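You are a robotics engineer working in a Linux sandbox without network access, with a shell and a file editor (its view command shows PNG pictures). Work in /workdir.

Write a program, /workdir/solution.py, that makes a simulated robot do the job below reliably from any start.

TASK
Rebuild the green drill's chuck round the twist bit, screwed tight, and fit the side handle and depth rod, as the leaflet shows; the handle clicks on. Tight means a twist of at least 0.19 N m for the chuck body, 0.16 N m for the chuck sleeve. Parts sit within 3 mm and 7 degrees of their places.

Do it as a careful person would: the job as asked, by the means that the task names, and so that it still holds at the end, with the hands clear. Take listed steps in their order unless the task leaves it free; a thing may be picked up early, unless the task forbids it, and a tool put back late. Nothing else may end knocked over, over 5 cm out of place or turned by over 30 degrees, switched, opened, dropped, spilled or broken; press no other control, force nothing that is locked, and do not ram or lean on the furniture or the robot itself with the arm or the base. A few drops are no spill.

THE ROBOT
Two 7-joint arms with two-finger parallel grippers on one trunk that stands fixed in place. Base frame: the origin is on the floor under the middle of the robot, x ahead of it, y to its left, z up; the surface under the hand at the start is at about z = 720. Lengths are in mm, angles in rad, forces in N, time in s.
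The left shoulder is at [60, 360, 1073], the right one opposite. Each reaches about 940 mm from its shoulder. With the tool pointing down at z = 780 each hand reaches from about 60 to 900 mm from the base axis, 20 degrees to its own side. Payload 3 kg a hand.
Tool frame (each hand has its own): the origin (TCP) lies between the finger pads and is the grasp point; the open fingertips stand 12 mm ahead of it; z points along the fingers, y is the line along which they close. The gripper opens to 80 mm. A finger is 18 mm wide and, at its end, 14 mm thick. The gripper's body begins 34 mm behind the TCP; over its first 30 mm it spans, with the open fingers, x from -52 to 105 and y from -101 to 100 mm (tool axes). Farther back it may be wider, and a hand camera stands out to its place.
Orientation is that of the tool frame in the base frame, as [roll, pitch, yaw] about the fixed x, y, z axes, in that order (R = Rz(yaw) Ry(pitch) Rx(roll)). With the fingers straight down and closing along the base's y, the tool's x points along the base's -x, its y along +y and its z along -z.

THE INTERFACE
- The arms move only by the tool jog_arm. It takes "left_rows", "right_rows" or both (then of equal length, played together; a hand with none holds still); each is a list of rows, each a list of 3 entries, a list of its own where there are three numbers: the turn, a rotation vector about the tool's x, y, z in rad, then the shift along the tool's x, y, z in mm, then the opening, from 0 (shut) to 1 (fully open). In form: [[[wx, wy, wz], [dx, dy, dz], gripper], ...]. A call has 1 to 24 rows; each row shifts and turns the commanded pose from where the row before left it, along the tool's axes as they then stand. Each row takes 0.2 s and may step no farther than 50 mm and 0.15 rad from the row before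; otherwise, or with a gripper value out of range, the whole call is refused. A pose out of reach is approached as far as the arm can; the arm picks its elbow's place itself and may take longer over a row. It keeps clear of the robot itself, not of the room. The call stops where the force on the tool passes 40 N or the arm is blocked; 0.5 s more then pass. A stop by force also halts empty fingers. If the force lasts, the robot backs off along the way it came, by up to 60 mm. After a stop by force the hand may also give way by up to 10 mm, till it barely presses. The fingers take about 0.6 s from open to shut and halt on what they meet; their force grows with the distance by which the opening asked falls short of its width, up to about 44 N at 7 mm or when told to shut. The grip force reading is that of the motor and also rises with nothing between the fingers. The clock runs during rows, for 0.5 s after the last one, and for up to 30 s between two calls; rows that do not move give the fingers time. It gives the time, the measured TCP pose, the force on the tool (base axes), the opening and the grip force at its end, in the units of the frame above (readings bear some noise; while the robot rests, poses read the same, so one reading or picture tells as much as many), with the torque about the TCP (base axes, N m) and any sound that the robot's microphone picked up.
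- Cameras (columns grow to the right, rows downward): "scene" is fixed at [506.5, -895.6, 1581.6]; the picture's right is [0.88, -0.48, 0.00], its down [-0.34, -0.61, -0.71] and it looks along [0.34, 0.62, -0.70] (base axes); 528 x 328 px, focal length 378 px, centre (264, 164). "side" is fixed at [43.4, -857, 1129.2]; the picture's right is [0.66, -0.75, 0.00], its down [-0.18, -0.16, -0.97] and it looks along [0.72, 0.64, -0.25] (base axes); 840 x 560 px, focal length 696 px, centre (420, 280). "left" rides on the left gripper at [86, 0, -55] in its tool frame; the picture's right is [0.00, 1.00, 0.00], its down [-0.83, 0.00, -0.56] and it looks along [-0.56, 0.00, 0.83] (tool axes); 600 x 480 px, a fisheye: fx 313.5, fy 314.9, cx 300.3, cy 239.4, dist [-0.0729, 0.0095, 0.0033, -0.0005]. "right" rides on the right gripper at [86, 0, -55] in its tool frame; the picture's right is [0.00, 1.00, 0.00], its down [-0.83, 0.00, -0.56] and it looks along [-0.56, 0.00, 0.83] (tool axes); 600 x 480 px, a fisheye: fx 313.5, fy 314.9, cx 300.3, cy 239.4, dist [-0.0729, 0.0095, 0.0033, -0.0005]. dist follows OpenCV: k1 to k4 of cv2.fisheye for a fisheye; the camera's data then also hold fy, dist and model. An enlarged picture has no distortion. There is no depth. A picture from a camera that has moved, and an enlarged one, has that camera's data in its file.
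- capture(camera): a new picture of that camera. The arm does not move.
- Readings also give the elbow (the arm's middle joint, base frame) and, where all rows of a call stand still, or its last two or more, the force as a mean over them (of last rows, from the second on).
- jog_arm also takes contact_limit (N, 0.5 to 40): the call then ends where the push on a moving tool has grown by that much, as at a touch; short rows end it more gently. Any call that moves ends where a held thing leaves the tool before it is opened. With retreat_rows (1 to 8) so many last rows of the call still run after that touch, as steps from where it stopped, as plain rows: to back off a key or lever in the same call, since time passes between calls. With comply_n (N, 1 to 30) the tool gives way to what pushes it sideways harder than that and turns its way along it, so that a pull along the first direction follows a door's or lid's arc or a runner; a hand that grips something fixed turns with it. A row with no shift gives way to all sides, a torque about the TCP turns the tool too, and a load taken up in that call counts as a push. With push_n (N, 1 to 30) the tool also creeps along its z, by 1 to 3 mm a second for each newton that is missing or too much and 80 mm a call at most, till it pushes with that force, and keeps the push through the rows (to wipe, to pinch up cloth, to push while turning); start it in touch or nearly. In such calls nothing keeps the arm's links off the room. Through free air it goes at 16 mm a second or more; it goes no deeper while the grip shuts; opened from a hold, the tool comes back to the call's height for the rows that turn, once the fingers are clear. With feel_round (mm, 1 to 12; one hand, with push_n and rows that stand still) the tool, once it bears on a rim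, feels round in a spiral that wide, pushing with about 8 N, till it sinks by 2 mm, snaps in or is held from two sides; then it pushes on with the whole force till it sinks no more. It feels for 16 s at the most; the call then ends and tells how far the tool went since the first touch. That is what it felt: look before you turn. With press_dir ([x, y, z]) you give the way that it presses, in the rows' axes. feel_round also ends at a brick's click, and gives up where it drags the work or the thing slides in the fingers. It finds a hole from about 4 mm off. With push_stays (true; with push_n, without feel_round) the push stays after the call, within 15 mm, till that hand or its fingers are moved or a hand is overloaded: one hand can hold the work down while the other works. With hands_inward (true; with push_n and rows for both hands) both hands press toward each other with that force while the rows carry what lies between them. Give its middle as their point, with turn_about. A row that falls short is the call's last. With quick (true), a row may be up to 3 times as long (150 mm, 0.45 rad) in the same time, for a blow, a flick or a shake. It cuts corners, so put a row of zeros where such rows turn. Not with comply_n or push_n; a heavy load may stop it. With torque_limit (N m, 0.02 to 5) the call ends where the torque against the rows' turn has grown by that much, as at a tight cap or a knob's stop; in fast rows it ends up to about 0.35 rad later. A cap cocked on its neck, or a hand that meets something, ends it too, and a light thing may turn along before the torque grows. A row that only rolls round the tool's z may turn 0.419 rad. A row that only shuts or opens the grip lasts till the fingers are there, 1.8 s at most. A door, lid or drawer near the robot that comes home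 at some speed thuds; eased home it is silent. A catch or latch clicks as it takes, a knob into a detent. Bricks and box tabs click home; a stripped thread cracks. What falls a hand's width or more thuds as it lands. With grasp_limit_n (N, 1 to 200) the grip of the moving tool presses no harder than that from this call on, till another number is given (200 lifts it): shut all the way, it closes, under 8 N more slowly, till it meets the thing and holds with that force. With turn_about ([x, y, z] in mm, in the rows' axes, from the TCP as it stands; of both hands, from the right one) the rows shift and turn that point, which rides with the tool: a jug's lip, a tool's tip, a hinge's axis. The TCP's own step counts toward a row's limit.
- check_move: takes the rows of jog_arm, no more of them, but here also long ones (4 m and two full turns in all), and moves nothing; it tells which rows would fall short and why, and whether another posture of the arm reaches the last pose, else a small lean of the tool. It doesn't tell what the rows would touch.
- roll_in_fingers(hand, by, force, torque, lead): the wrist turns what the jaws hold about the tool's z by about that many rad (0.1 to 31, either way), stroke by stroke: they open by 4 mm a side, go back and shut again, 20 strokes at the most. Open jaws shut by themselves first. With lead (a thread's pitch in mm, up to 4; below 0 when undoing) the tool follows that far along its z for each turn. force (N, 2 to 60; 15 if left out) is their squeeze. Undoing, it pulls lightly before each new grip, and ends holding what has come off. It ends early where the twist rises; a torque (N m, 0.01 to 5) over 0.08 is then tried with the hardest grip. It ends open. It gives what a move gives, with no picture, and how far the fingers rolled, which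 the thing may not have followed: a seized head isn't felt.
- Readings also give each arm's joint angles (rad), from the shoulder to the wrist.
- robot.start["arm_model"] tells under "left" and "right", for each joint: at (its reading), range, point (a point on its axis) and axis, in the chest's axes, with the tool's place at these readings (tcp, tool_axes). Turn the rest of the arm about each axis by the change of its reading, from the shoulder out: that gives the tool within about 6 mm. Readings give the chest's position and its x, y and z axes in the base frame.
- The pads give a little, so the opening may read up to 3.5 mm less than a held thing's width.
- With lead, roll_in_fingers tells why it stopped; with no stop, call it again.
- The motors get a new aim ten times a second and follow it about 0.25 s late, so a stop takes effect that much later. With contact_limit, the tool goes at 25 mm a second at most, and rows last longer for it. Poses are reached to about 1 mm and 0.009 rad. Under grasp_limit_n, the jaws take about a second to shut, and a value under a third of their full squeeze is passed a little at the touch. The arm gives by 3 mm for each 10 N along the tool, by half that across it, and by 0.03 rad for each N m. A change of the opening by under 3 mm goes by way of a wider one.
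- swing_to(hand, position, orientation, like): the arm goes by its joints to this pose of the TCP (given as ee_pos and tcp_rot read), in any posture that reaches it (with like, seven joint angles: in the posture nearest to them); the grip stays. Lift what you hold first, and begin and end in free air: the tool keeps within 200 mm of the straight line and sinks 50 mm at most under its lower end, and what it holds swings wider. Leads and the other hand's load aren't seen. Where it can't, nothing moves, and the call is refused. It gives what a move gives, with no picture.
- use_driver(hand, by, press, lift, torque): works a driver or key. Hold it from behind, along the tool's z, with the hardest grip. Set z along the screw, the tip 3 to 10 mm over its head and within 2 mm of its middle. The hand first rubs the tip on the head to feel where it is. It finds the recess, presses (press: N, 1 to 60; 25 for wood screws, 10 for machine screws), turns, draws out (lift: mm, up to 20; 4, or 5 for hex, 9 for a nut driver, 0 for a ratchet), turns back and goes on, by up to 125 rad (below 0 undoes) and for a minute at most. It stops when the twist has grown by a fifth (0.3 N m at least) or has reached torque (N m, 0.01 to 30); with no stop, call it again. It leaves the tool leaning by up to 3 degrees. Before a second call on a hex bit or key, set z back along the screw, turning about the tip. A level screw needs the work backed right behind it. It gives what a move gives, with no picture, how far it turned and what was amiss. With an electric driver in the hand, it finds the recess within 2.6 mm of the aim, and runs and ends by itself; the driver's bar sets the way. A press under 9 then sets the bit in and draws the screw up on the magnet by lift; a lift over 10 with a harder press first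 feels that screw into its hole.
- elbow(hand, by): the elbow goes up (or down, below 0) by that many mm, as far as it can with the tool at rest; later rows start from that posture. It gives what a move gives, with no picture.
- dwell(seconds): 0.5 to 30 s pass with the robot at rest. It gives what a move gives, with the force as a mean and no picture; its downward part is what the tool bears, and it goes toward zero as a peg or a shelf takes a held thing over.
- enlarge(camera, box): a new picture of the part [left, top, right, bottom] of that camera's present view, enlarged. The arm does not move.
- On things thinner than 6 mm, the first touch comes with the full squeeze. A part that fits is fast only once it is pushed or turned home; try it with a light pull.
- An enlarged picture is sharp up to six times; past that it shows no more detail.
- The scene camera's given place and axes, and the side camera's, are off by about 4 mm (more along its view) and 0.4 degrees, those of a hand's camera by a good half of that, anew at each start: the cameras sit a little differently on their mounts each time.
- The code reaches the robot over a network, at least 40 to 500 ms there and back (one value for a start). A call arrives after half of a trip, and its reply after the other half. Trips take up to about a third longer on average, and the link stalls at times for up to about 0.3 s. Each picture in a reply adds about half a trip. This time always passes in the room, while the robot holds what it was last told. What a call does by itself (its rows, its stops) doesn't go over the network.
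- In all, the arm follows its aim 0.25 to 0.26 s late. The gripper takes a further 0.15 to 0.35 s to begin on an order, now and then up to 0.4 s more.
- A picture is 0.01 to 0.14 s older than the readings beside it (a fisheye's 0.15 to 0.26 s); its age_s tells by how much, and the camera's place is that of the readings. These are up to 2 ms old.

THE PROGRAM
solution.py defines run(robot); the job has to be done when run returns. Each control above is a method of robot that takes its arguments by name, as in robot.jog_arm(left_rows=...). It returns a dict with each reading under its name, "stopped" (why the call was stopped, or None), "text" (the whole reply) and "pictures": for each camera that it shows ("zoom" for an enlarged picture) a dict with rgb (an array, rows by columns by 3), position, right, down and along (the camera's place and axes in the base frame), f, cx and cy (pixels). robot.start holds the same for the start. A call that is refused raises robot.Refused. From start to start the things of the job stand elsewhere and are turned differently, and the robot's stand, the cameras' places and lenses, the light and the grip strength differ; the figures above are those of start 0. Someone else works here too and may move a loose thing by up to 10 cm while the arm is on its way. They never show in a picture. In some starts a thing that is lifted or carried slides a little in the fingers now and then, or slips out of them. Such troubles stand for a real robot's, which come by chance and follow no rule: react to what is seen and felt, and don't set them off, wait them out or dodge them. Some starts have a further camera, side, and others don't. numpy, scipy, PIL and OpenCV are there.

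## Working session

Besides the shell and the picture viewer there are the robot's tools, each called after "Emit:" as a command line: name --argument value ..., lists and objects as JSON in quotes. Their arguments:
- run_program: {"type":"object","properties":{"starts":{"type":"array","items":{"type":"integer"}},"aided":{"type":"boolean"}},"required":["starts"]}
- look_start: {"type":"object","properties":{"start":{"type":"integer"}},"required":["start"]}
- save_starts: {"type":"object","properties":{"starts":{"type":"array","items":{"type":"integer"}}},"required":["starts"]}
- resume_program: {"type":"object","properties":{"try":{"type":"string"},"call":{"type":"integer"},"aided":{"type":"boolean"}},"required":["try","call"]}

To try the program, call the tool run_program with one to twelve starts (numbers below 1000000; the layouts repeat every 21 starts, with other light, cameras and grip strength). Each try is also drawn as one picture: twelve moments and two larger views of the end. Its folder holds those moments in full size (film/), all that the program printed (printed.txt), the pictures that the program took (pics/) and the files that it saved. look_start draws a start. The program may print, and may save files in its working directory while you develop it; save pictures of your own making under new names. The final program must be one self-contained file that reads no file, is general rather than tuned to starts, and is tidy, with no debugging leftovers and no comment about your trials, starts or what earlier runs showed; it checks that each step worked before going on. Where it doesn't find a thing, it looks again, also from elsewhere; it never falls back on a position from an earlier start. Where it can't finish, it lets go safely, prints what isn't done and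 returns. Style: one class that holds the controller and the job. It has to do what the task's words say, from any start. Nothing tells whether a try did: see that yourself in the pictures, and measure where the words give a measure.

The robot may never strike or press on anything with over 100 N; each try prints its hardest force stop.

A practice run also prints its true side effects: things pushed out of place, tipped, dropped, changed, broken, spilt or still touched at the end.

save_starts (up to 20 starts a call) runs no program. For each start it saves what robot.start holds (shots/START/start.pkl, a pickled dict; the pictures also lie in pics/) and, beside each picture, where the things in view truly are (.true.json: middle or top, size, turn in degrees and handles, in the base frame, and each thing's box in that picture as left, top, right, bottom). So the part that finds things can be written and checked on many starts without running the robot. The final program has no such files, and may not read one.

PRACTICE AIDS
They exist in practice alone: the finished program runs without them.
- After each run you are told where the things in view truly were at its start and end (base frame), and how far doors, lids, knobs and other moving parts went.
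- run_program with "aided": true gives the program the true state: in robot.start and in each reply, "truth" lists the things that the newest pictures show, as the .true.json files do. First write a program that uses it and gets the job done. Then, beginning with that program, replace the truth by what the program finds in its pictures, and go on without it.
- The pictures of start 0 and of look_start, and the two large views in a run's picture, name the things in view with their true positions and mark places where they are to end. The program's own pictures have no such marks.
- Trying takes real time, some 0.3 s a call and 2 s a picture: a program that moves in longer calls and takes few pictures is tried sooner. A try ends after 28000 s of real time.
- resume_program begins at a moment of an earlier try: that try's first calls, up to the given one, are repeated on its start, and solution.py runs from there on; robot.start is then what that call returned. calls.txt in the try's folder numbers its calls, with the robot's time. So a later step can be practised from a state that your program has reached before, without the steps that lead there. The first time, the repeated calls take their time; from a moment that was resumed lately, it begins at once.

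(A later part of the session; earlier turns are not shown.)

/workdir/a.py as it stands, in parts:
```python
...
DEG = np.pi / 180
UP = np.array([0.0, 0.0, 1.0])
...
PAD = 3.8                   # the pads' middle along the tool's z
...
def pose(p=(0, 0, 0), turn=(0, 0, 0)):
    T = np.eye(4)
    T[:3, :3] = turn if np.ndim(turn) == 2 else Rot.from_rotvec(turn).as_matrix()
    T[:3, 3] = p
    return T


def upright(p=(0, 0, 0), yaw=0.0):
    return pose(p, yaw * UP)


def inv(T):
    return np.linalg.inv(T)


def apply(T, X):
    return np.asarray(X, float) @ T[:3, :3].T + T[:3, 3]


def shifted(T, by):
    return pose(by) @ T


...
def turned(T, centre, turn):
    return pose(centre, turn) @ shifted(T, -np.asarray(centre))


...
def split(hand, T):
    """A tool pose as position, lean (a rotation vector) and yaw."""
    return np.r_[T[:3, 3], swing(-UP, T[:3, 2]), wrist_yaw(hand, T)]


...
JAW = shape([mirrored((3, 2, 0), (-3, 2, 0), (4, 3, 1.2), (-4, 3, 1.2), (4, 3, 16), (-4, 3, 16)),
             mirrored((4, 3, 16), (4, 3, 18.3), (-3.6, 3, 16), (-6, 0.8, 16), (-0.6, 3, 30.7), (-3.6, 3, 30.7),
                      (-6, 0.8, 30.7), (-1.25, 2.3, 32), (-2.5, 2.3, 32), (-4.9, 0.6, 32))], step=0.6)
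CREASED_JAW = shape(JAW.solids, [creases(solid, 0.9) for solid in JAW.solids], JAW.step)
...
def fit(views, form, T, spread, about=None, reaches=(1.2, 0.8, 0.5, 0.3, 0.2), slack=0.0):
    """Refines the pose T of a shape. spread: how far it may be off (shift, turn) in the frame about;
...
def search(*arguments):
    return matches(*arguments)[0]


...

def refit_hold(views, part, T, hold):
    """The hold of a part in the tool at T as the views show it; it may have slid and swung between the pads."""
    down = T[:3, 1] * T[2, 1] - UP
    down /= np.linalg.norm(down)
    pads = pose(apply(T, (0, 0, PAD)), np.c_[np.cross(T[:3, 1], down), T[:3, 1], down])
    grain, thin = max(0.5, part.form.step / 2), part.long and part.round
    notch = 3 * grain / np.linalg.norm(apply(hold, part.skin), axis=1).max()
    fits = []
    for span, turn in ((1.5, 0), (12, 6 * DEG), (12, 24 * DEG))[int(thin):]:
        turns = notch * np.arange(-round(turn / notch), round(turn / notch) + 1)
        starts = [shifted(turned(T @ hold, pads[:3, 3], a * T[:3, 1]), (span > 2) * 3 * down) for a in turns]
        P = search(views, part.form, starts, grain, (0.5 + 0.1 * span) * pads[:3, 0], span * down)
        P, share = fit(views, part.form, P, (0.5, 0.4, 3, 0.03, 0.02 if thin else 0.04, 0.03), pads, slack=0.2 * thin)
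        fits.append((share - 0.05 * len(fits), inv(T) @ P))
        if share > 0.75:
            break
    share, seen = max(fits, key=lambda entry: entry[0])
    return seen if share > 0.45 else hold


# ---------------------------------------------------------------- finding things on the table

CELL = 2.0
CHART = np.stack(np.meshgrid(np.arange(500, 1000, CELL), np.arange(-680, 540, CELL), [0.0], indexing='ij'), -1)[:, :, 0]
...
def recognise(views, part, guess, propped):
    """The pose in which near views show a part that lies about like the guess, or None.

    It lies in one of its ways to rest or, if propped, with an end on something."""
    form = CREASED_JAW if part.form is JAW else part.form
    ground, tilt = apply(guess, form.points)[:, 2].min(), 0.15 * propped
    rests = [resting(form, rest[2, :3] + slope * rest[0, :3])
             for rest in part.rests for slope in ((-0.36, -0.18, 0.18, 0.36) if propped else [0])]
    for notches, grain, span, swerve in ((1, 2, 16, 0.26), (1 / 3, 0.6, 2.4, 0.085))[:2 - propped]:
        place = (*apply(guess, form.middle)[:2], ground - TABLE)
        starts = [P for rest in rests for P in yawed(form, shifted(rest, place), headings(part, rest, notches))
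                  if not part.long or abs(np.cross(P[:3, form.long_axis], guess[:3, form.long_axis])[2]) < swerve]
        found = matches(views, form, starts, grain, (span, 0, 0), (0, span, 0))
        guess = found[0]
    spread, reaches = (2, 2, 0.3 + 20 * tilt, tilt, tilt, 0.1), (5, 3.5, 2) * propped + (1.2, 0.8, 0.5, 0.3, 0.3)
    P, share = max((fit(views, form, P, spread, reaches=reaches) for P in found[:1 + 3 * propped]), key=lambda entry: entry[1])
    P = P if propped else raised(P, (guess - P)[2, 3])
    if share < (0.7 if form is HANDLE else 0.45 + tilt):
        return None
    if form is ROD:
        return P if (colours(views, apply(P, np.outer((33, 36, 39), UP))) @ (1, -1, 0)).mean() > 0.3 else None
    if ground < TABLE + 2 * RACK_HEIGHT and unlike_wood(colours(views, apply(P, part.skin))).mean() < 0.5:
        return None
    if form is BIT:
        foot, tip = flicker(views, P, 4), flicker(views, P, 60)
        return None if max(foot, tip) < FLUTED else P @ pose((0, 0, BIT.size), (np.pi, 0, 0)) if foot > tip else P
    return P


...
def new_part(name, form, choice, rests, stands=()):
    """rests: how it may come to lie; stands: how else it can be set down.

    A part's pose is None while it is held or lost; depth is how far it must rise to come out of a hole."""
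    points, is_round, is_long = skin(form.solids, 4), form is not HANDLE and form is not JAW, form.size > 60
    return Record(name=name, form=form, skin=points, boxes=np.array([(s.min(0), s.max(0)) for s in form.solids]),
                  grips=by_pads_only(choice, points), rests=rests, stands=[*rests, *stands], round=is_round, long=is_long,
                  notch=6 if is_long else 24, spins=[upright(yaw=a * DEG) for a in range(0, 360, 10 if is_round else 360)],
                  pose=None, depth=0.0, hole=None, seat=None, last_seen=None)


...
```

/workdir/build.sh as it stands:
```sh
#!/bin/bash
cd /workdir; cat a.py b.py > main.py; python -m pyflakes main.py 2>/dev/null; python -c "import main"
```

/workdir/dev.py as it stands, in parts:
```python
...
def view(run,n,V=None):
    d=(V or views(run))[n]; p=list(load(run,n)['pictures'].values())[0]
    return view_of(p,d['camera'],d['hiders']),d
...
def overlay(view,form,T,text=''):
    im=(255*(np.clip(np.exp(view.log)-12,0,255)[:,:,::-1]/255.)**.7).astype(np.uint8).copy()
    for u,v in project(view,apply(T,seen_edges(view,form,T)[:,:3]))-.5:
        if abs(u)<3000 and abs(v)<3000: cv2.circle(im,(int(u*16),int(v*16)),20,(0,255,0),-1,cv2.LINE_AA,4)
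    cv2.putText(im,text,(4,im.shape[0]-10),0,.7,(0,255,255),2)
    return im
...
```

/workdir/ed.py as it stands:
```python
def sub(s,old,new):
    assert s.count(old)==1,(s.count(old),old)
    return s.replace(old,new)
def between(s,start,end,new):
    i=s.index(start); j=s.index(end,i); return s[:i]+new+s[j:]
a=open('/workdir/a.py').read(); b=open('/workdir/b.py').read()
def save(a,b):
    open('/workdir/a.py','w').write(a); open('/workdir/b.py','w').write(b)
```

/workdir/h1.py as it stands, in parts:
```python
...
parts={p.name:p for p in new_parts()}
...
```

View /workdir/tmp/a.png

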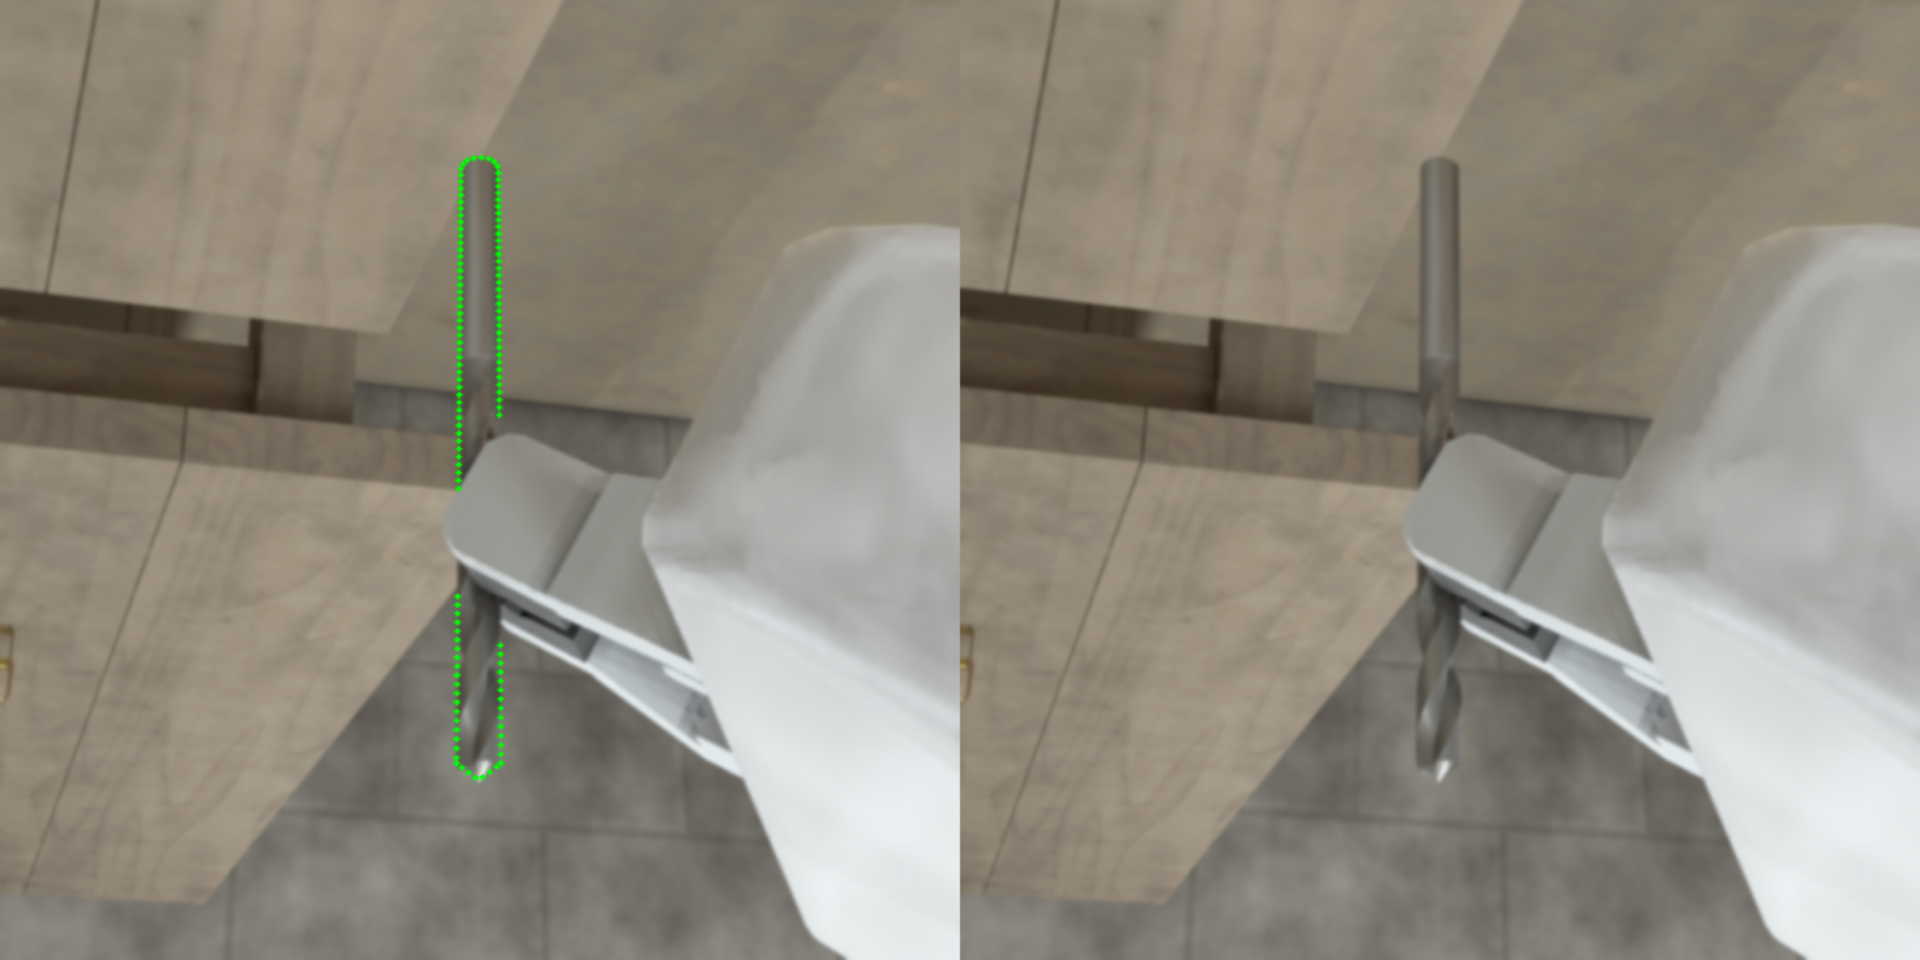

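```bash
cd /workdir; cp a.py old/a_c7.py; cp b.py old/b_c7.py; cat > ed5.py <<'E'
from ed import *
a=between(a,'def refit_hold(','# ---------------------------------------------------------------- finding things','''def refit_hold(views, part, T, hold):
    """The hold of a part in the tool at T as the views show it; it may have slid and swung between the pads."""
    down = T[:3, 1] * T[2, 1] - UP
    down /= np.linalg.norm(down)
    pads = pose(apply(T, (0, 0, PAD)), np.c_[np.cross(T[:3, 1], down), T[:3, 1], down])
    form, thin = part.close_up, part.long and part.round
    grain = max(0.5, form.step / 2)
    notch = 3 * grain / np.linalg.norm(apply(hold, part.skin), axis=1).max()
    views = [view for view in views if not thin or np.linalg.norm((inv(T @ hold) @ view.camera)[:2, 3]) > 30]
    fits = []
    for span, turn in ((1.5, 0), (14, 6 * DEG), (14, 24 * DEG))[int(thin or form is CREASED_JAW):]:
        turns = notch * np.arange(-round(turn / notch), round(turn / notch) + 1)
        starts = [shifted(turned(T @ hold, pads[:3, 3], a * T[:3, 1]), (span > 2) * 6 * down) for a in turns]
        P = search(views, form, starts, grain, (0.5 + 0.1 * span) * pads[:3, 0], span * down)
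        P, share = fit(views, form, P, (0.5, 0.4, 3, 0.03, 0.02 if thin else 0.04, 0.03), pads, slack=0.2 * thin)
        fits.append((share - 0.05 * len(fits), inv(T) @ P))
        if share > 0.75:
            break
    share, seen = max(fits, key=lambda entry: entry[0])
    return seen if share > 0.45 else hold


''')
a=sub(a,"    form = CREASED_JAW if part.form is JAW else part.form\n","    form = part.close_up\n")
a=sub(a,"                  pose=None, depth=0.0,","                  close_up=CREASED_JAW if form is JAW else form, pose=None, depth=0.0,")
save(a,b)
E
python ed5.py; ./build.sh; cat > hs.py <<'E'
import sys,re,numpy as np
A=[];B=[];S=[]
for l in sys.stdin:
    m=re.findall(r'\[([^]]*)\]',l)
    if len(m)<2: print(l); continue
    a=np.array(m[0].split(),float); b=np.array(m[1].split(),float); A.append(a);B.append(b); S.append(float(l.split()[-2]))
    if abs(a).max()>2.5 or abs(b).max()>2: print(l[:140].strip())
print(len(B),'median abs prior',np.median(np.abs(A),0),'new',np.median(np.abs(B),0),'p90',np.percentile(np.abs(B),90,axis=0),'share',np.percentile(S,[0,10,50]))
E
python hs.py < tmp/h_jaw.txt | tail -1; python h1.py jaw $(cat tmp/rs.txt) > tmp/h_jaw2.txt 2>&1; python hs.py < tmp/h_jaw2.txt
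```

```text
93 median abs prior [0.3 0.3 0.5] new [0.6 0.4 0.8] p90 [1.3  1.38 1.88] share [0.71 0.86 0.95]
9_start1 141 jaw lean15 prior [-0.1 -0.5 -0.3] new [-0.1 -2.5 -1.2] tilt1.6 true 0 0.76 0.2s
9_start1 212 jaw lean12 prior [ 0.5 -1.3 -0.8] new [ 0.4 -2.8 -2.2] tilt2.4 true 2 0.87 0.2s
9_start13 180 jaw lean38 prior [ 0.3 -0.5 -1. ] new [ 2.1 -0.7 -0.3] tilt5.8 true 1 0.82 0.3s
9_start2 113 jaw lean8 prior [ 0.7  0.5 -0.1] new [ 0.3  0.4 -2.1] tilt5.7 true 1 0.81 0.2s
3_start1 259 jaw lean12 prior [ 0.2 -0.2 -1.3] new [ 0.2 -2.6 -2.7] tilt2.4 true 2 0.8 0.4s
3_start1 278 jaw lean8 prior [-0.9  0.4  6.4] new [-0.5  0.3  0.7] tilt2.8 true 0 0.88 0.3s
3_start16 150 jaw lean8 prior [-0.  -0.  -0.5] new [ 1.4  0.  -2.1] tilt0.6 true 0 0.8 0.2s
3_start16 174 jaw lean12 prior [-0.2 -0.5 -1.3] new [-0.3 -2.4 -2.5] tilt5.3 true 4 0.79 0.2s
5_start44 157 jaw lean0 prior [ 1.3 -0.2 15.1] new [ 3.4 -0.1  8.1] tilt5.9 true 2 0.62 0.62 0.4s
5_start44 162 jaw lean3 prior [ 1.9 -0.6 11.1] new [ 3.2 -0.6  9.6] tilt1.7 true 2 0.66 0.66 0.4s
5_start44 167 jaw lean2 prior [ 2.3 -0.2 10.9] new [ 1.9 -0.3  8.9] tilt5.8 true 1 0.67 0.67 0.3s
5_start44 172 jaw lean2 prior [ 2.3 -0.  11.2] new [ 2.8 -0.   9.8] tilt3.6 true 2 0.69 0.69 0.4s
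5_start44 177 jaw lean3 prior [ 3.3 -0.3 11.2] new [ 3.7 -0.4 10.2] tilt2.5 true 1 0.62 0.62 0.5s
5_start44 182 jaw lean2 prior [ 2.9 -2.1 10.9] new [ 3.6 -2.5 10. ] tilt4.7 true 1 0.71 0.61 0.4s
5_start44 187 jaw lean3 prior [ 3.  -1.7 10.7] new [ 1.9 -0.9 10.4] tilt2.9 true 2 0.64 0.64 0.4s
5_start44 192 jaw lean3 prior [-1.1 -3.4  9.9] new [-0.8 -4.2 10. ] tilt0.6 true 1 0.6 0.6 0.4s
5_start51 184 jaw lean52 prior [ 0.7 -0.3 -0.1] new [ 0.6 -0.2 -3.3] tilt1.5 true 1 0.76 0.2s
5_start51 200 jaw lean8 prior [-0.   0.4  3.1] new [ 0.4 -0.3 -1.2] tilt1.8 true 1 1.0 0.2s
93 median abs prior [0.3 0.3 0.5] new [0.7 0.4 1.1] p90 [1.9  1.38 2.66] share [0.4   0.644 0.8  ]
```

```bash
cd /workdir; cat > h5.py <<'E'
from h1 import *
run='025_start44'; V=views(run); part=parts['chuck jaw']; ims=[]
for n in (157,162,177,192):
    v,d=view(run,n,V); T=d['T']; P=T@d['hold']; c0=apply(P,JAW.middle); t=min([t for t in d['truth'] if 'jaw' in t['name']],key=lambda t:np.linalg.norm(c0-t['centre']))
    P=shifted(upright(yaw=t['yaw']*DEG),t['centre']-apply(upright(yaw=t['yaw']*DEG),JAW.middle)); P,s=fit([v],JAW,P,(1,1,1,.03,.03,.03)); s2=fit([v],CREASED_JAW,P,(1,1,1,.03,.03,.03))[1]
    ims+=[overlay(v,CREASED_JAW,P,f'{s:.2f} {s2:.2f}')]
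cv2.imwrite('tmp/a.png',np.hstack(ims))
E
python h5.py
```

```text
(no output)
```

View /workdir/tmp/a.png

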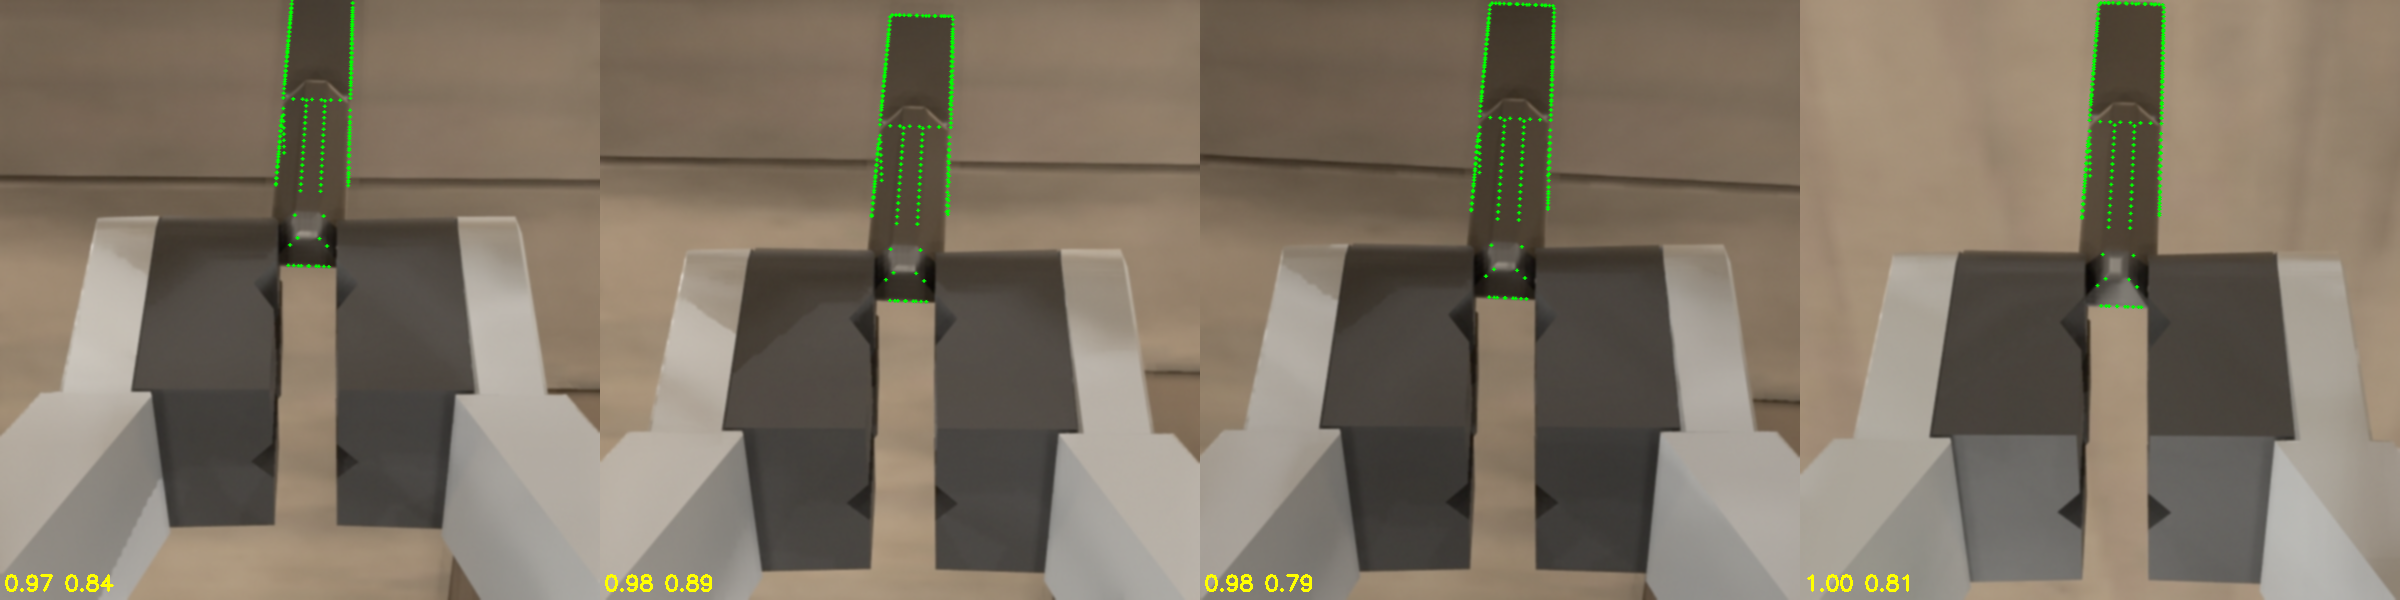

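```bash
cd /workdir; cp old/a_c7.py a.py; cat > ed5.py <<'E'
from ed import *
a=between(a,'def refit_hold(','# ---------------------------------------------------------------- finding things','''def refit_hold(views, part, T, hold):
    """The hold of a part in the tool at T as the views show it; it may have slid and swung between the pads."""
    down = T[:3, 1] * T[2, 1] - UP
    down /= np.linalg.norm(down)
    pads = pose(apply(T, (0, 0, PAD)), np.c_[np.cross(T[:3, 1], down), T[:3, 1], down])
    grain, thin = max(0.5, part.form.step / 2), part.long and part.round
    notch = 3 * grain / np.linalg.norm(apply(hold, part.skin), axis=1).max()
    views = [view for view in views if not thin or np.linalg.norm((inv(T @ hold) @ view.camera)[:2, 3]) > 30]
    fits, slid = [], range(-8, 21, 4)
    for slides, turn in (([0], 0), (slid, 6 * DEG), (slid, 24 * DEG))[int(thin):]:
        turns = notch * np.arange(-round(turn / notch), round(turn / notch) + 1)
        starts = [shifted(turned(T @ hold, pads[:3, 3], a * T[:3, 1]), by * down) for a, by in product(turns, slides)]
        P = search(views, part.form, starts, grain, (1.7 if turn else 0.65) * pads[:3, 0], 1.8 * down)
        P, share = fit(views, part.form, P, (0.5, 0.4, 3, 0.03, 0.02 if thin else 0.04, 0.03), pads, slack=0.2 * thin)
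        fits.append((share - 0.05 * len(fits), inv(T) @ P))
        if share > (0.75 if turn else 0.9):
            break
    share, seen = max(fits, key=lambda entry: entry[0])
    return seen if share > 0.45 else hold


''')
save(a,b)
E
python ed5.py; ./build.sh; (python h1.py jaw $(cat tmp/rs.txt) > tmp/h_jaw2.txt 2>&1 & python h1.py bit,rod,body,sleeve,handle $(cat tmp/rs.txt) > tmp/h_bit2.txt 2>&1; wait); python hs.py < tmp/h_jaw2.txt; for k in 'bit|rod' body sleeve handle; do grep -E " ($k) " tmp/h_bit2.txt | python hs.py; done; grep -c . tmp/h_bit2.txt; head -3 tmp/h_bit2.txt
```

```text
9_start0 485 jaw lean30 prior [-0.1 -0.2 -0.5] new [0.2 0.3 2.4] tilt94.5 true 90 0.3 1.0 0.2s
3_start1 278 jaw lean8 prior [-0.9  0.4  6.4] new [-0.2  0.3  0.2] tilt3.0 true 0 0.06 0.94 0.4s
5_start44 157 jaw lean0 prior [ 1.3 -0.2 15.1] new [ 2.5  0.3 -3.1] tilt6.7 true 2 0.74 1.0 0.3s
5_start44 162 jaw lean3 prior [ 1.9 -0.6 11.1] new [ 3.  -0.4 -2.9] tilt1.3 true 2 0.85 0.99 0.3s
5_start44 167 jaw lean2 prior [ 2.3 -0.2 10.9] new [ 2.4 -0.2 -2.5] tilt1.8 true 1 0.79 0.99 0.4s
5_start44 172 jaw lean2 prior [ 2.3 -0.  11.2] new [ 2.9 -0.  10.6] tilt0.7 true 2 0.76 0.76 0.4s
5_start44 177 jaw lean3 prior [ 3.3 -0.3 11.2] new [ 3.6 -0.5 -3. ] tilt3.3 true 1 0.75 0.99 0.4s
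5_start44 182 jaw lean2 prior [ 2.9 -2.1 10.9] new [ 3.3 -2.3 -3.1] tilt3.5 true 1 0.79 1.0 0.4s
5_start44 187 jaw lean3 prior [ 3.  -1.7 10.7] new [ 3.  -1.8 -3.1] tilt3.5 true 2 0.76 1.0 0.4s
5_start44 192 jaw lean3 prior [-1.1 -3.4  9.9] new [-0.8 -3.9 10.1] tilt0.9 true 1 0.8 0.73 0.64 0.9s
5_start51 200 jaw lean8 prior [-0.   0.4  3.1] new [-0.1  0.5 -0.4] tilt3.1 true 1 1.0 0.2s
93 median abs prior [0.3 0.3 0.5] new [0.6 0.4 0.8] p90 [1.3  1.3  1.98] share [0.64 0.88 0.96]
9_start2 383 bit lean60 prior [-0.4 -0.  -0.3] new [-2.1  3.5 -1.2] tilt4.8 true 1 0.85 1.2s
9_start2 403 bit lean61 prior [-0.4  0.3 -6.3] new [-0.4  0.8 -2.4] tilt5.0 true 1 0.79 1.4s
2_start25 40 rod lean38 prior [ 0.6  0.5 -0.5] new [ 2.1  1.5 -1. ] tilt0.4 true 0 0.97 1.3s
2_start25 74 rod lean47 prior [ 2.2  0.4 -0.8] new [ 2.2  0.4 -0.8] tilt12.4 true 12 0.9 6.2s
2_start4 39 rod lean38 prior [ 1.   0.3 -0.6] new [ 2.7  1.4 -3.3] tilt4.0 true 0 0.95 1.4s
2_start4 54 rod lean50 prior [ 1.2  2.3 -0.9] new [ 1.1  3.2 -1.4] tilt13.1 true 13 0.96 3.0s
2_start4 72 rod lean48 prior [ 3.6 -0.2 -0.6] new [ 3.7 -0.2 -0.5] tilt11.9 true 12 0.87 7.6s
3_start1 340 bit lean63 prior [-0.3  0.1 -7.3] new [-0.4 -0.  -0.2] tilt0.2 true 3 0.83 1.2s
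3_start4 37 rod lean38 prior [ 0.6  0.7 -0.6] new [ 3.1  2.2 -3.6] tilt3.9 true 0 0.96 1.6s
3_start4 321 bit lean38 prior [ 0.6 -0.4  0.7] new [ 0.3 -0.2 -9.3] tilt0.7 true 0 0.58 0.58 4.3s
3_start4 560 rod lean87 prior [-1.9 -2.7  0.3] new [-1.6 -2.   0.1] tilt1.1 true 6 0.83 1.9s
5_start50 279 bit lean60 prior [ 1.2 -0.2 -3.7] new [ 0.5 -0.3  0.1] tilt0.2 true 0 0.8 1.8s
32 median abs prior [0.6  0.35 0.6 ] new [0.5  0.4  0.65] p90 [2.19 1.95 2.3 ] share [0.58  0.761 0.83 ]
20 median abs prior [0.2 0.2 0.3] new [0.85 0.25 1.  ] p90 [1.22 0.6  1.3 ] share [0.62  0.828 0.91 ]
15 median abs prior [0.2 0.4 0.2] new [0.3 0.4 0.2] p90 [0.5  0.8  0.82] share [0.87  0.902 0.97 ]
95
9_start0 42 andle lean1 prior [ 0.3  0.2 -0.6] new [ 0.9  0.4 -0.5] tilt0.2 true 0 0.83 0.82 1.1s
9_start0 85 body lean0 prior [ 0.3  0.1 -0.7] new [ 1.6 -0.4 -1.7] tilt0.4 true 0 0.92 0.1s
9_start0 110 body lean0 prior [-0.6 -0.1  0.3] new [ 0.7  0.5 -0.8] tilt0.5 true 0 0.97 0.1s
numpy/_core/fromnumeric.py:3860: RuntimeWarning: Mean of empty slice.
  return _methods._mean(a, axis=axis, dtype=dtype,
numpy/_core/_methods.py:144: RuntimeWarning: invalid value encountered in scalar divide
  ret = ret.dtype.type(ret / rcount)
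Traceback (most recent call last):
  File "/workdir/hs.py", line 8, in <module>
    print(len(B),'median abs prior',np.median(np.abs(A),0),'new',np.median(np.abs(B),0),'p90',np.percentile(np.abs(B),90,axis=0),'share',np.percentile(S,[0,10,50]))
                                                                                              ~~~~~~~~~~~~~^^^^^^^^^^^^^^^^^^^^^
IndexError: index -1 is out of bounds for axis 0 with size 0
```

```bash
cd /workdir; cat > ed5.py <<'E'
from ed import *
a=between(a,'    fits, slid = [], range','# ---------------------------------------------------------------- finding things','''    best, slid = (0.45, T @ hold), range(-8, 21, 4)
    for slides, turn, enough in (([0], 0, 0.9), (slid, 6 * DEG, 0.7), (slid, 24 * DEG, 0))[int(thin):]:
        turns = notch * np.arange(-round(turn / notch), round(turn / notch) + 1)
        for by in slides:
            starts = [shifted(turned(T @ hold, pads[:3, 3], a * T[:3, 1]), by * down) for a in turns]
            P = search(views, part.form, starts, grain, (0.5 + thin + 3 * turn) * pads[:3, 0], 1.8 * down)
            P, share = fit(views, part.form, P, (0.5, 0.4, 3, 0.03, 0.02 if thin else 0.04, 0.03), pads, slack=0.2 * thin)
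            best = max(best, (share - 0.003 * abs(by) - turn / 4, P), key=lambda entry: entry[0])
        if best[0] > enough:
            break
    return inv(T) @ best[1]


''')
save(a,b)
E
python ed5.py; ./build.sh; sed -i 's/\*sh,/max(sh),/' h1.py; (python h1.py jaw,body,sleeve,handle $(cat tmp/rs.txt) > tmp/h_jaw2.txt 2>&1 & python h1.py bit,rod $(cat tmp/rs.txt) > tmp/h_bit2.txt 2>&1; wait); for k in jaw 'bit|rod' body leeve andle; do cat tmp/h_jaw2.txt tmp/h_bit2.txt | grep -E "($k) " | python hs.py; done
```

```text
9_start0 485 jaw lean30 prior [-0.1 -0.2 -0.5] new [0.2 0.3 2.4] tilt94.5 true 90 1.0 0.7s
3_start1 278 jaw lean8 prior [-0.9  0.4  6.4] new [-0.5  0.3  0.5] tilt3.4 true 0 0.94 0.7s
5_start44 157 jaw lean0 prior [ 1.3 -0.2 15.1] new [ 1.9  0.3 -2.6] tilt6.1 true 2 1.0 0.7s
5_start44 162 jaw lean3 prior [ 1.9 -0.6 11.1] new [ 3.5 -0.4 -4.9] tilt5.3 true 2 0.95 0.6s
5_start44 167 jaw lean2 prior [ 2.3 -0.2 10.9] new [ 2.3 -0.2 -2.5] tilt1.8 true 1 0.99 0.7s
5_start44 172 jaw lean2 prior [ 2.3 -0.  11.2] new [ 2.   0.1 11.5] tilt5.7 true 2 0.81 0.6s
5_start44 177 jaw lean3 prior [ 3.3 -0.3 11.2] new [ 3.  -0.5 -2.5] tilt2.9 true 1 1.0 0.6s
5_start44 182 jaw lean2 prior [ 2.9 -2.1 10.9] new [ 3.6 -2.4 -5. ] tilt1.8 true 1 0.99 0.6s
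5_start44 187 jaw lean3 prior [ 3.  -1.7 10.7] new [ 3.  -1.8 -3.1] tilt3.5 true 2 1.0 0.6s
5_start44 192 jaw lean3 prior [-1.1 -3.4  9.9] new [-0.8 -3.6 -7. ] tilt2.3 true 1 0.97 0.7s
5_start51 200 jaw lean8 prior [-0.   0.4  3.1] new [-0.   0.4 -0.5] tilt2.9 true 1 1.0 0.1s
5_start51 233 jaw lean30 prior [-0.  -0.8 -0.5] new [ 1.3  1.5 -6.4] tilt98.6 true 90 0.86 0.8s
93 median abs prior [0.3 0.3 0.5] new [0.5 0.4 0.8] p90 [1.2  1.28 2.28] share [0.8   0.882 0.96 ]
9_start2 383 bit lean60 prior [-0.4 -0.  -0.3] new [-2.1  3.5 -1.2] tilt4.8 true 1 0.85 2.3s
9_start2 403 bit lean61 prior [-0.4  0.3 -6.3] new [-0.4  0.6 -0.3] tilt4.9 true 1 0.82 2.2s
2_start25 74 rod lean47 prior [ 2.2  0.4 -0.8] new [ 2.2  0.4 -0.8] tilt12.4 true 12 0.9 9.0s
2_start4 54 rod lean50 prior [ 1.2  2.3 -0.9] new [ 1.1  3.2 -1.4] tilt13.1 true 13 0.96 4.6s
2_start4 72 rod lean48 prior [ 3.6 -0.2 -0.6] new [ 3.7 -0.2 -0.6] tilt12.1 true 12 0.88 9.1s
3_start1 340 bit lean63 prior [-0.3  0.1 -7.3] new [-0.4 -0.2 -0.2] tilt0.3 true 3 0.83 2.5s
3_start20 345 bit lean90 prior [ 0.1 -0.2  1.2] new [0.1 1.6 3.5] tilt0.5 true 0 0.77 1.9s
3_start4 37 rod lean38 prior [ 0.6  0.7 -0.6] new [ 3.2  2.2 -3.7] tilt3.8 true 0 0.97 2.6s
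3_start4 560 rod lean87 prior [-1.9 -2.7  0.3] new [-2.1 -2.8 -0.5] tilt2.6 true 6 0.8 4.1s
5_start50 279 bit lean60 prior [ 1.2 -0.2 -3.7] new [ 0.5 -0.3  0.1] tilt0.2 true 0 0.8 3.3s
32 median abs prior [0.6  0.35 0.6 ] new [0.5 0.4 0.6] p90 [2.1  2.14 1.29] share [0.66  0.772 0.83 ]
20 median abs prior [0.2 0.2 0.3] new [0.85 0.25 1.  ] p90 [1.22 0.6  1.3 ] share [0.83  0.886 0.91 ]
15 median abs prior [0.2 0.4 0.2] new [0.3 0.4 0.2] p90 [0.56 0.8  0.82] share [0.9   0.928 0.97 ]
28 median abs prior [0.3 0.4 0.5] new [0.3 0.4 0.9] p90 [0.9 0.8 1.3] share [0.79  0.827 0.86 ]
```

```bash
cd /workdir; cat > h5.py <<'E'
from h1 import *
part=parts['chuck jaw']; ims=[]
for run,n in (('025_start51',233),('019_start0',485),('025_start51',184)):
    V=views(run); v,d=view(run,n,V); T=d['T']; P=T@d['hold']
    ims+=[np.vstack([overlay(v,JAW,P,'prior'),overlay(v,JAW,T@refit_hold([v],part,T,d['hold']),'new')])]
cv2.imwrite('tmp/a.png',np.hstack(ims))
E
python h5.py
```

```text
(no output)
```

View /workdir/tmp/a.png

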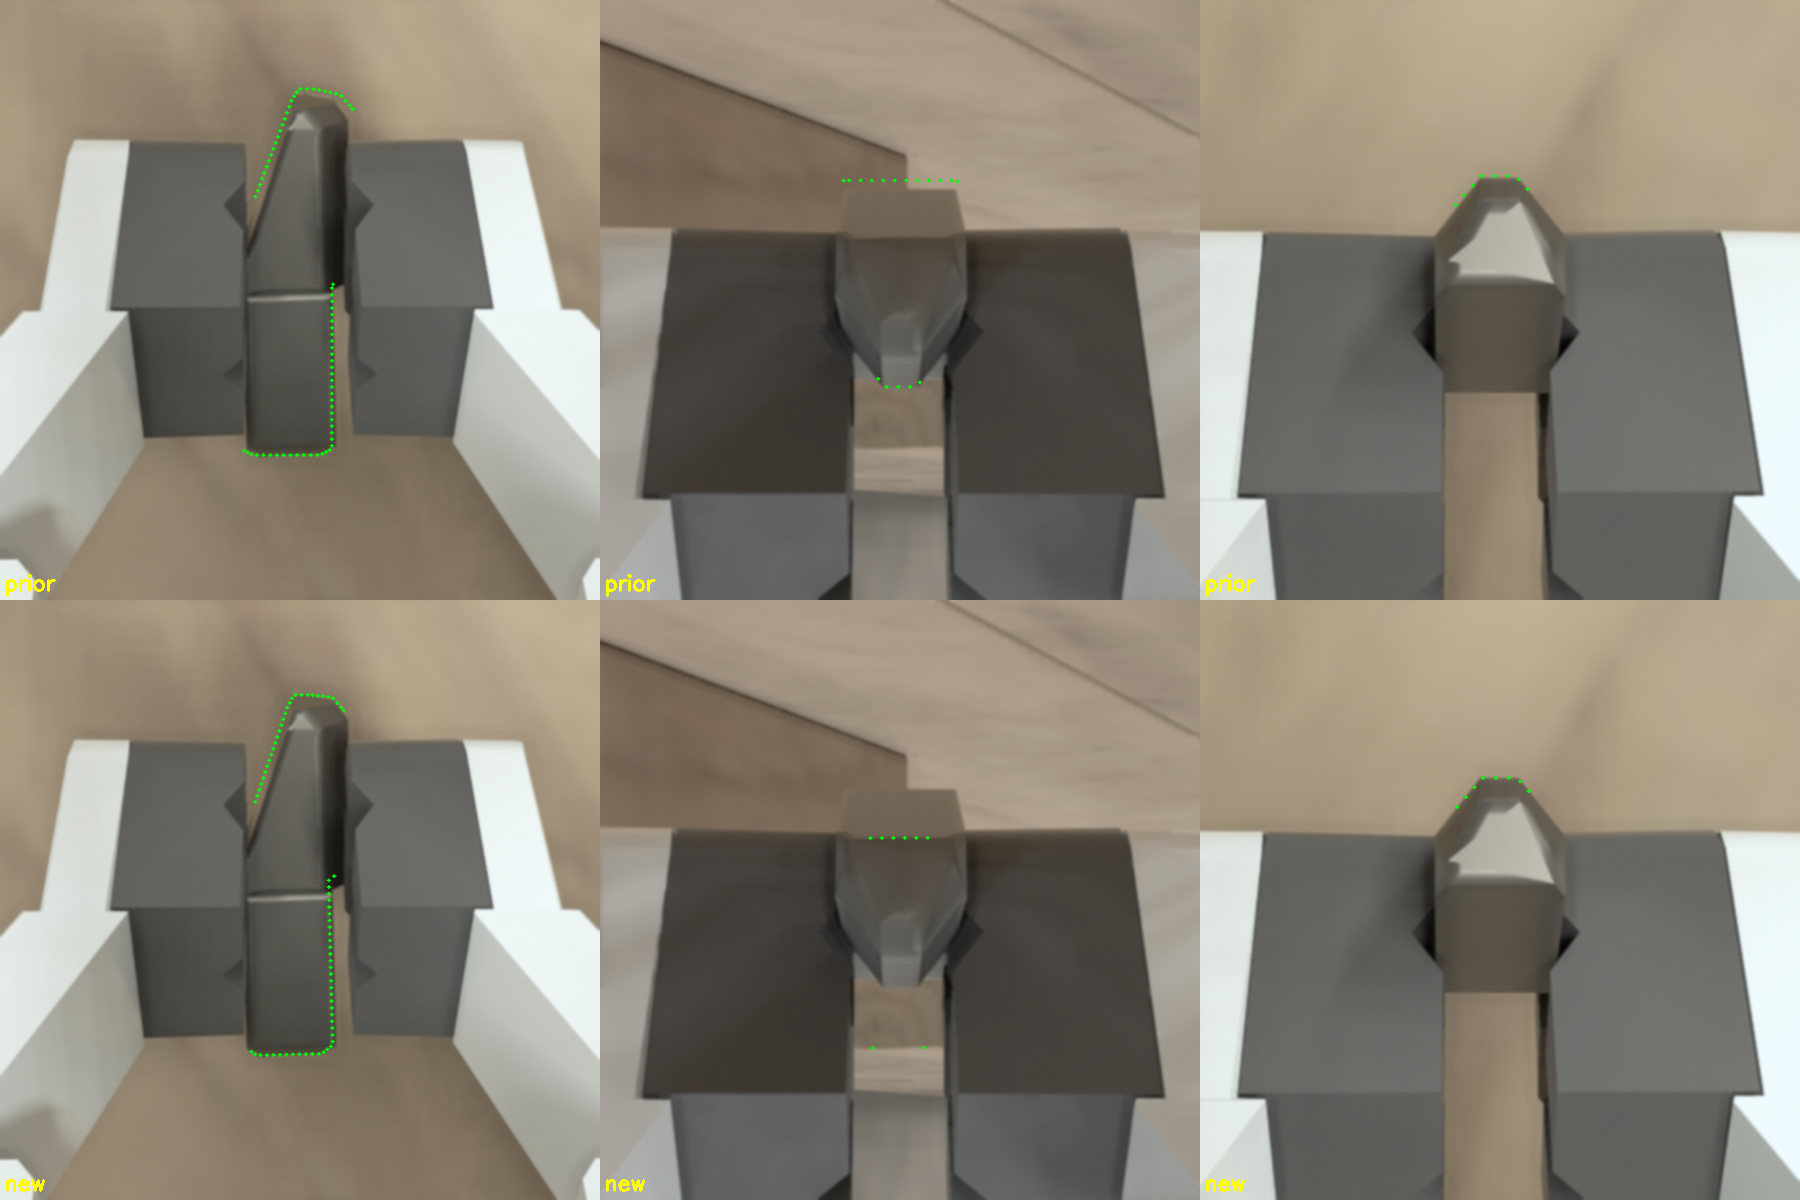

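```bash
cd /workdir; grep -hE 'fit [0-9]+ (take|pick) ' runs/01[6-9]*/log.txt runs/02*/log.txt | python -c "
import sys,re,numpy as np
R=[]
for l in sys.stdin:
    s=float(re.search(r'share=([\d.]+)',l)[1]); m=re.search(r'err\[([^]]*)\]',l); e=np.linalg.norm(np.array(m[1].split(),float)) if m else -1
    R.append((s,e,l.split()[3],re.search(r'tilt([\d.]+)',l)[1]))
print(len(R))
for r in sorted(R):
    if r[0]<.66 or r[1]>3: print('%.2f %.1f %s %s'%r,end=' | ')
"
```

```text
232
0.02 292.4 JAW 0.0 | 0.04 338.9 JAW 0.0 | 0.06 106.0 BODY 0.0 | 0.07 78.9 HANDLE 0.0 | 0.07 143.0 JAW 0.0 | 0.09 75.6 HANDLE 0.0 | 0.10 146.5 JAW 0.0 | 0.11 502.5 JAW 0.0 | 0.21 486.0 JAW 0.0 | 0.26 289.0 JAW 0.0 | 0.27 290.4 JAW 0.0 | 0.32 1.0 JAW 0.0 | 0.32 491.3 JAW 0.0 | 0.33 1.2 JAW 0.0 | 0.33 356.6 JAW 0.0 | 0.34 329.2 JAW 0.0 | 0.35 5.3 JAW 0.0 | 0.39 0.4 BODY 0.0 | 0.39 2.8 JAW 0.0 | 0.39 334.3 JAW 0.0 | 0.40 4.4 JAW 0.0 | 0.41 0.8 JAW 82.3 | 0.42 1.8 JAW 82.3 | 0.45 1.6 JAW 0.0 | 0.48 0.9 JAW 0.0 | 0.49 0.7 BIT 90.0 | 0.49 3.3 ROD 86.9 | 0.50 1.8 JAW 90.1 | 0.51 0.7 JAW 0.0 | 0.55 2.1 BIT 90.0 | 0.56 0.9 JAW 0.0 | 0.57 0.6 JAW 82.3 | 0.58 0.7 JAW 82.3 | 0.59 0.5 JAW 90.2 | 0.59 1.1 ROD 93.1 | 0.61 0.9 JAW 0.0 | 0.61 1.0 JAW 0.0 | 0.61 1.1 JAW 0.0 | 0.61 1.9 BIT 90.0 | 0.62 0.7 BIT 90.0 | 0.63 0.1 BIT 90.1 | 0.63 0.4 JAW 0.0 | 0.63 0.7 JAW 90.0 | 0.63 0.8 HANDLE 0.0 | 0.64 0.7 JAW 0.0 | 0.64 0.8 JAW 0.0 | 0.64 1.1 HANDLE 0.0 | 0.64 2.6 BIT 90.2 | 0.65 1.3 HANDLE 0.0 | 0.65 3.5 ROD 86.9 | 0.69 3.7 ROD 86.9 | 0.83 4.1 BIT 90.0 | 
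```

```bash
cd /workdir; grep -E 'fit [0-9]+ (take|pick) (JAW|BODY)' runs/01[6-9]*/log.txt runs/02*/log.txt | awk '{for(i=1;i<=NF;i++) if($i ~ /^share=/){split($i,a,"="); if(a[2]<0.57) print}}' | sed 's/runs\///; s/\/log.txt: *fit//' | cut -c1-150
```

```text
016_start10 191 pick JAW [774.48 130.08 743.94] yaw-89.8 tilt0.0 share=0.33 err[-0.5  0.1 -1.1] true yaw-90.0 tilt0 z[745.0, 777.0]
016_start10 208 pick JAW [521.48 -56.87 720.01] yaw76.3 tilt0.0 share=0.27 err[-253.8 -138.8  -25. ] true yaw-90.0 tilt0 z[745.0, 777.0]
016_start11 151 pick JAW [ 512.36 -303.8   719.98] yaw-76.1 tilt0.0 share=0.33 err[-122.9 -334.8   -0. ] true yaw-18.0 tilt0 z[720.0, 752.0]
016_start11 166 pick JAW [530.06 -66.3  720.  ] yaw-100.0 tilt0.0 share=0.07 err[-104.8  -97.3    0. ] true yaw-18.0 tilt0 z[720.0, 752.0]
016_start11 196 pick JAW [529.61 -70.01 720.  ] yaw-98.4 tilt0.0 share=0.10 err[-105.2 -102.     0. ] true yaw-16.0 tilt0 z[720.0, 752.0]
016_start12 160 pick JAW [775.01 127.27 744.13] yaw-90.0 tilt0.0 share=0.39 err[ 0.  -2.7 -0.9] true yaw-90.0 tilt0 z[745.0, 777.0]
016_start15 205 pick JAW [774.76 229.85 744.15] yaw-89.8 tilt0.0 share=0.56 err[-0.2 -0.1 -0.9] true yaw-90.0 tilt0 z[745.0, 777.0]
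016_start15 264 pick JAW [511.46 -31.21 720.  ] yaw-74.6 tilt0.0 share=0.04 err[-263.8 -211.2  -25. ] true yaw-90.0 tilt0 z[745.0, 777.0]
016_start15 278 pick JAW [519.64 -34.49 720.01] yaw-100.6 tilt0.0 share=0.39 err[-255.2 -214.5  -25. ] true yaw-90.0 tilt0 z[745.0, 777.0]
016_start15 346 pick JAW [517.75 -23.88 719.97] yaw-95.2 tilt0.0 share=0.34 err[-257.2 -203.9  -25. ] true yaw-90.0 tilt0 z[745.0, 777.0]
016_start22 171 pick JAW [774.85 230.23 743.99] yaw-89.7 tilt0.0 share=0.32 err[-0.2  0.2 -1. ] true yaw-90.0 tilt0 z[745.0, 777.0]
016_start3 175 pick JAW [516.62 -44.48 720.01] yaw77.4 tilt0.0 share=0.26 err[-258.6 -126.5  -25. ] true yaw-90.0 tilt0 z[745.0, 777.0]
016_start3 188 pick JAW [ 522.24 -463.49  720.01] yaw-67.7 tilt0.0 share=0.32 err[-257.1 -341.6 -242. ] true yaw94.0 tilt0 z[962.0, 994.0]
016_start3 243 pick JAW [532.97 -79.44 720.02] yaw14.5 tilt0.0 share=0.02 err[-243.  -160.7  -25. ] true yaw-90.0 tilt0 z[745.0, 777.0]
016_start3 256 pick JAW [ 525.89 -458.75  719.98] yaw-71.3 tilt0.0 share=0.21 err[-253.4 -336.8 -242. ] true yaw94.0 tilt0 z[962.0, 994.0]
016_start3 269 pick JAW [ 521.62 -477.17  719.99] yaw80.3 tilt0.0 share=0.11 err[-257.5 -357.2 -242. ] true yaw94.0 tilt0 z[962.0, 994.0]
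016_start43 156 pick JAW [600.52  -1.49 719.89] yaw2.9 tilt0.0 share=0.51 err[-0.5  0.5 -0.1] true yaw-1.0 tilt0 z[720.0, 752.0]
016_start43 175 pick JAW [773.96 230.24 743.77] yaw-89.9 tilt0.0 share=0.45 err[-1.   0.2 -1.2] true yaw-90.0 tilt0 z[745.0, 777.0]
016_start6 229 pick JAW [770.52 127.3  744.19] yaw-90.0 tilt0.0 share=0.35 err[-4.5 -2.7 -0.8] true yaw-90.0 tilt0 z[745.0, 777.0]
016_start8 73 pick BODY [ 825.58 -389.65  719.05] yaw0.0 tilt0.0 share=0.06 err[  26.6 -102.6    0.1] true yaw1.0 tilt0 z[720.0, 753.0]
016_start9 146 pick JAW [772.58 226.5  743.99] yaw-89.9 tilt0.0 share=0.40 err[-2.4 -3.5 -1. ] true yaw-90.0 tilt0 z[745.0, 777.0]
019_start0 495 take JAW [659.28  32.71 724.05] yaw8.6 tilt90.1 share=0.50 err[1.7 0.6 0. ] true yaw60.0 tilt90 z[720.0, 730.0]
019_start13 188 take JAW [648.4   70.17 719.95] yaw94.9 tilt0.0 share=0.48 err[-0.5 -0.8 -0.1] true yaw94.0 tilt0 z[720.0, 752.0]
019_start3 159 take BODY [ 655.98 -158.8   719.92] yaw0.0 tilt0.0 share=0.39 err[-0.   0.2  0.4] true yaw-32.0 tilt0 z[720.0, 753.0]
025_start51 138 take JAW [644.87  76.69 723.82] yaw-17.2 tilt82.3 share=0.41 err[ 0.6 -0.6 -0. ] true yaw-17.0 tilt83 z[718.0, 732.0]
025_start51 157 take JAW [645.77  76.57 723.77] yaw-15.8 tilt82.3 share=0.42 err[ 1.4 -1.1 -0.1] true yaw-17.0 tilt83 z[718.0, 732.0]
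```

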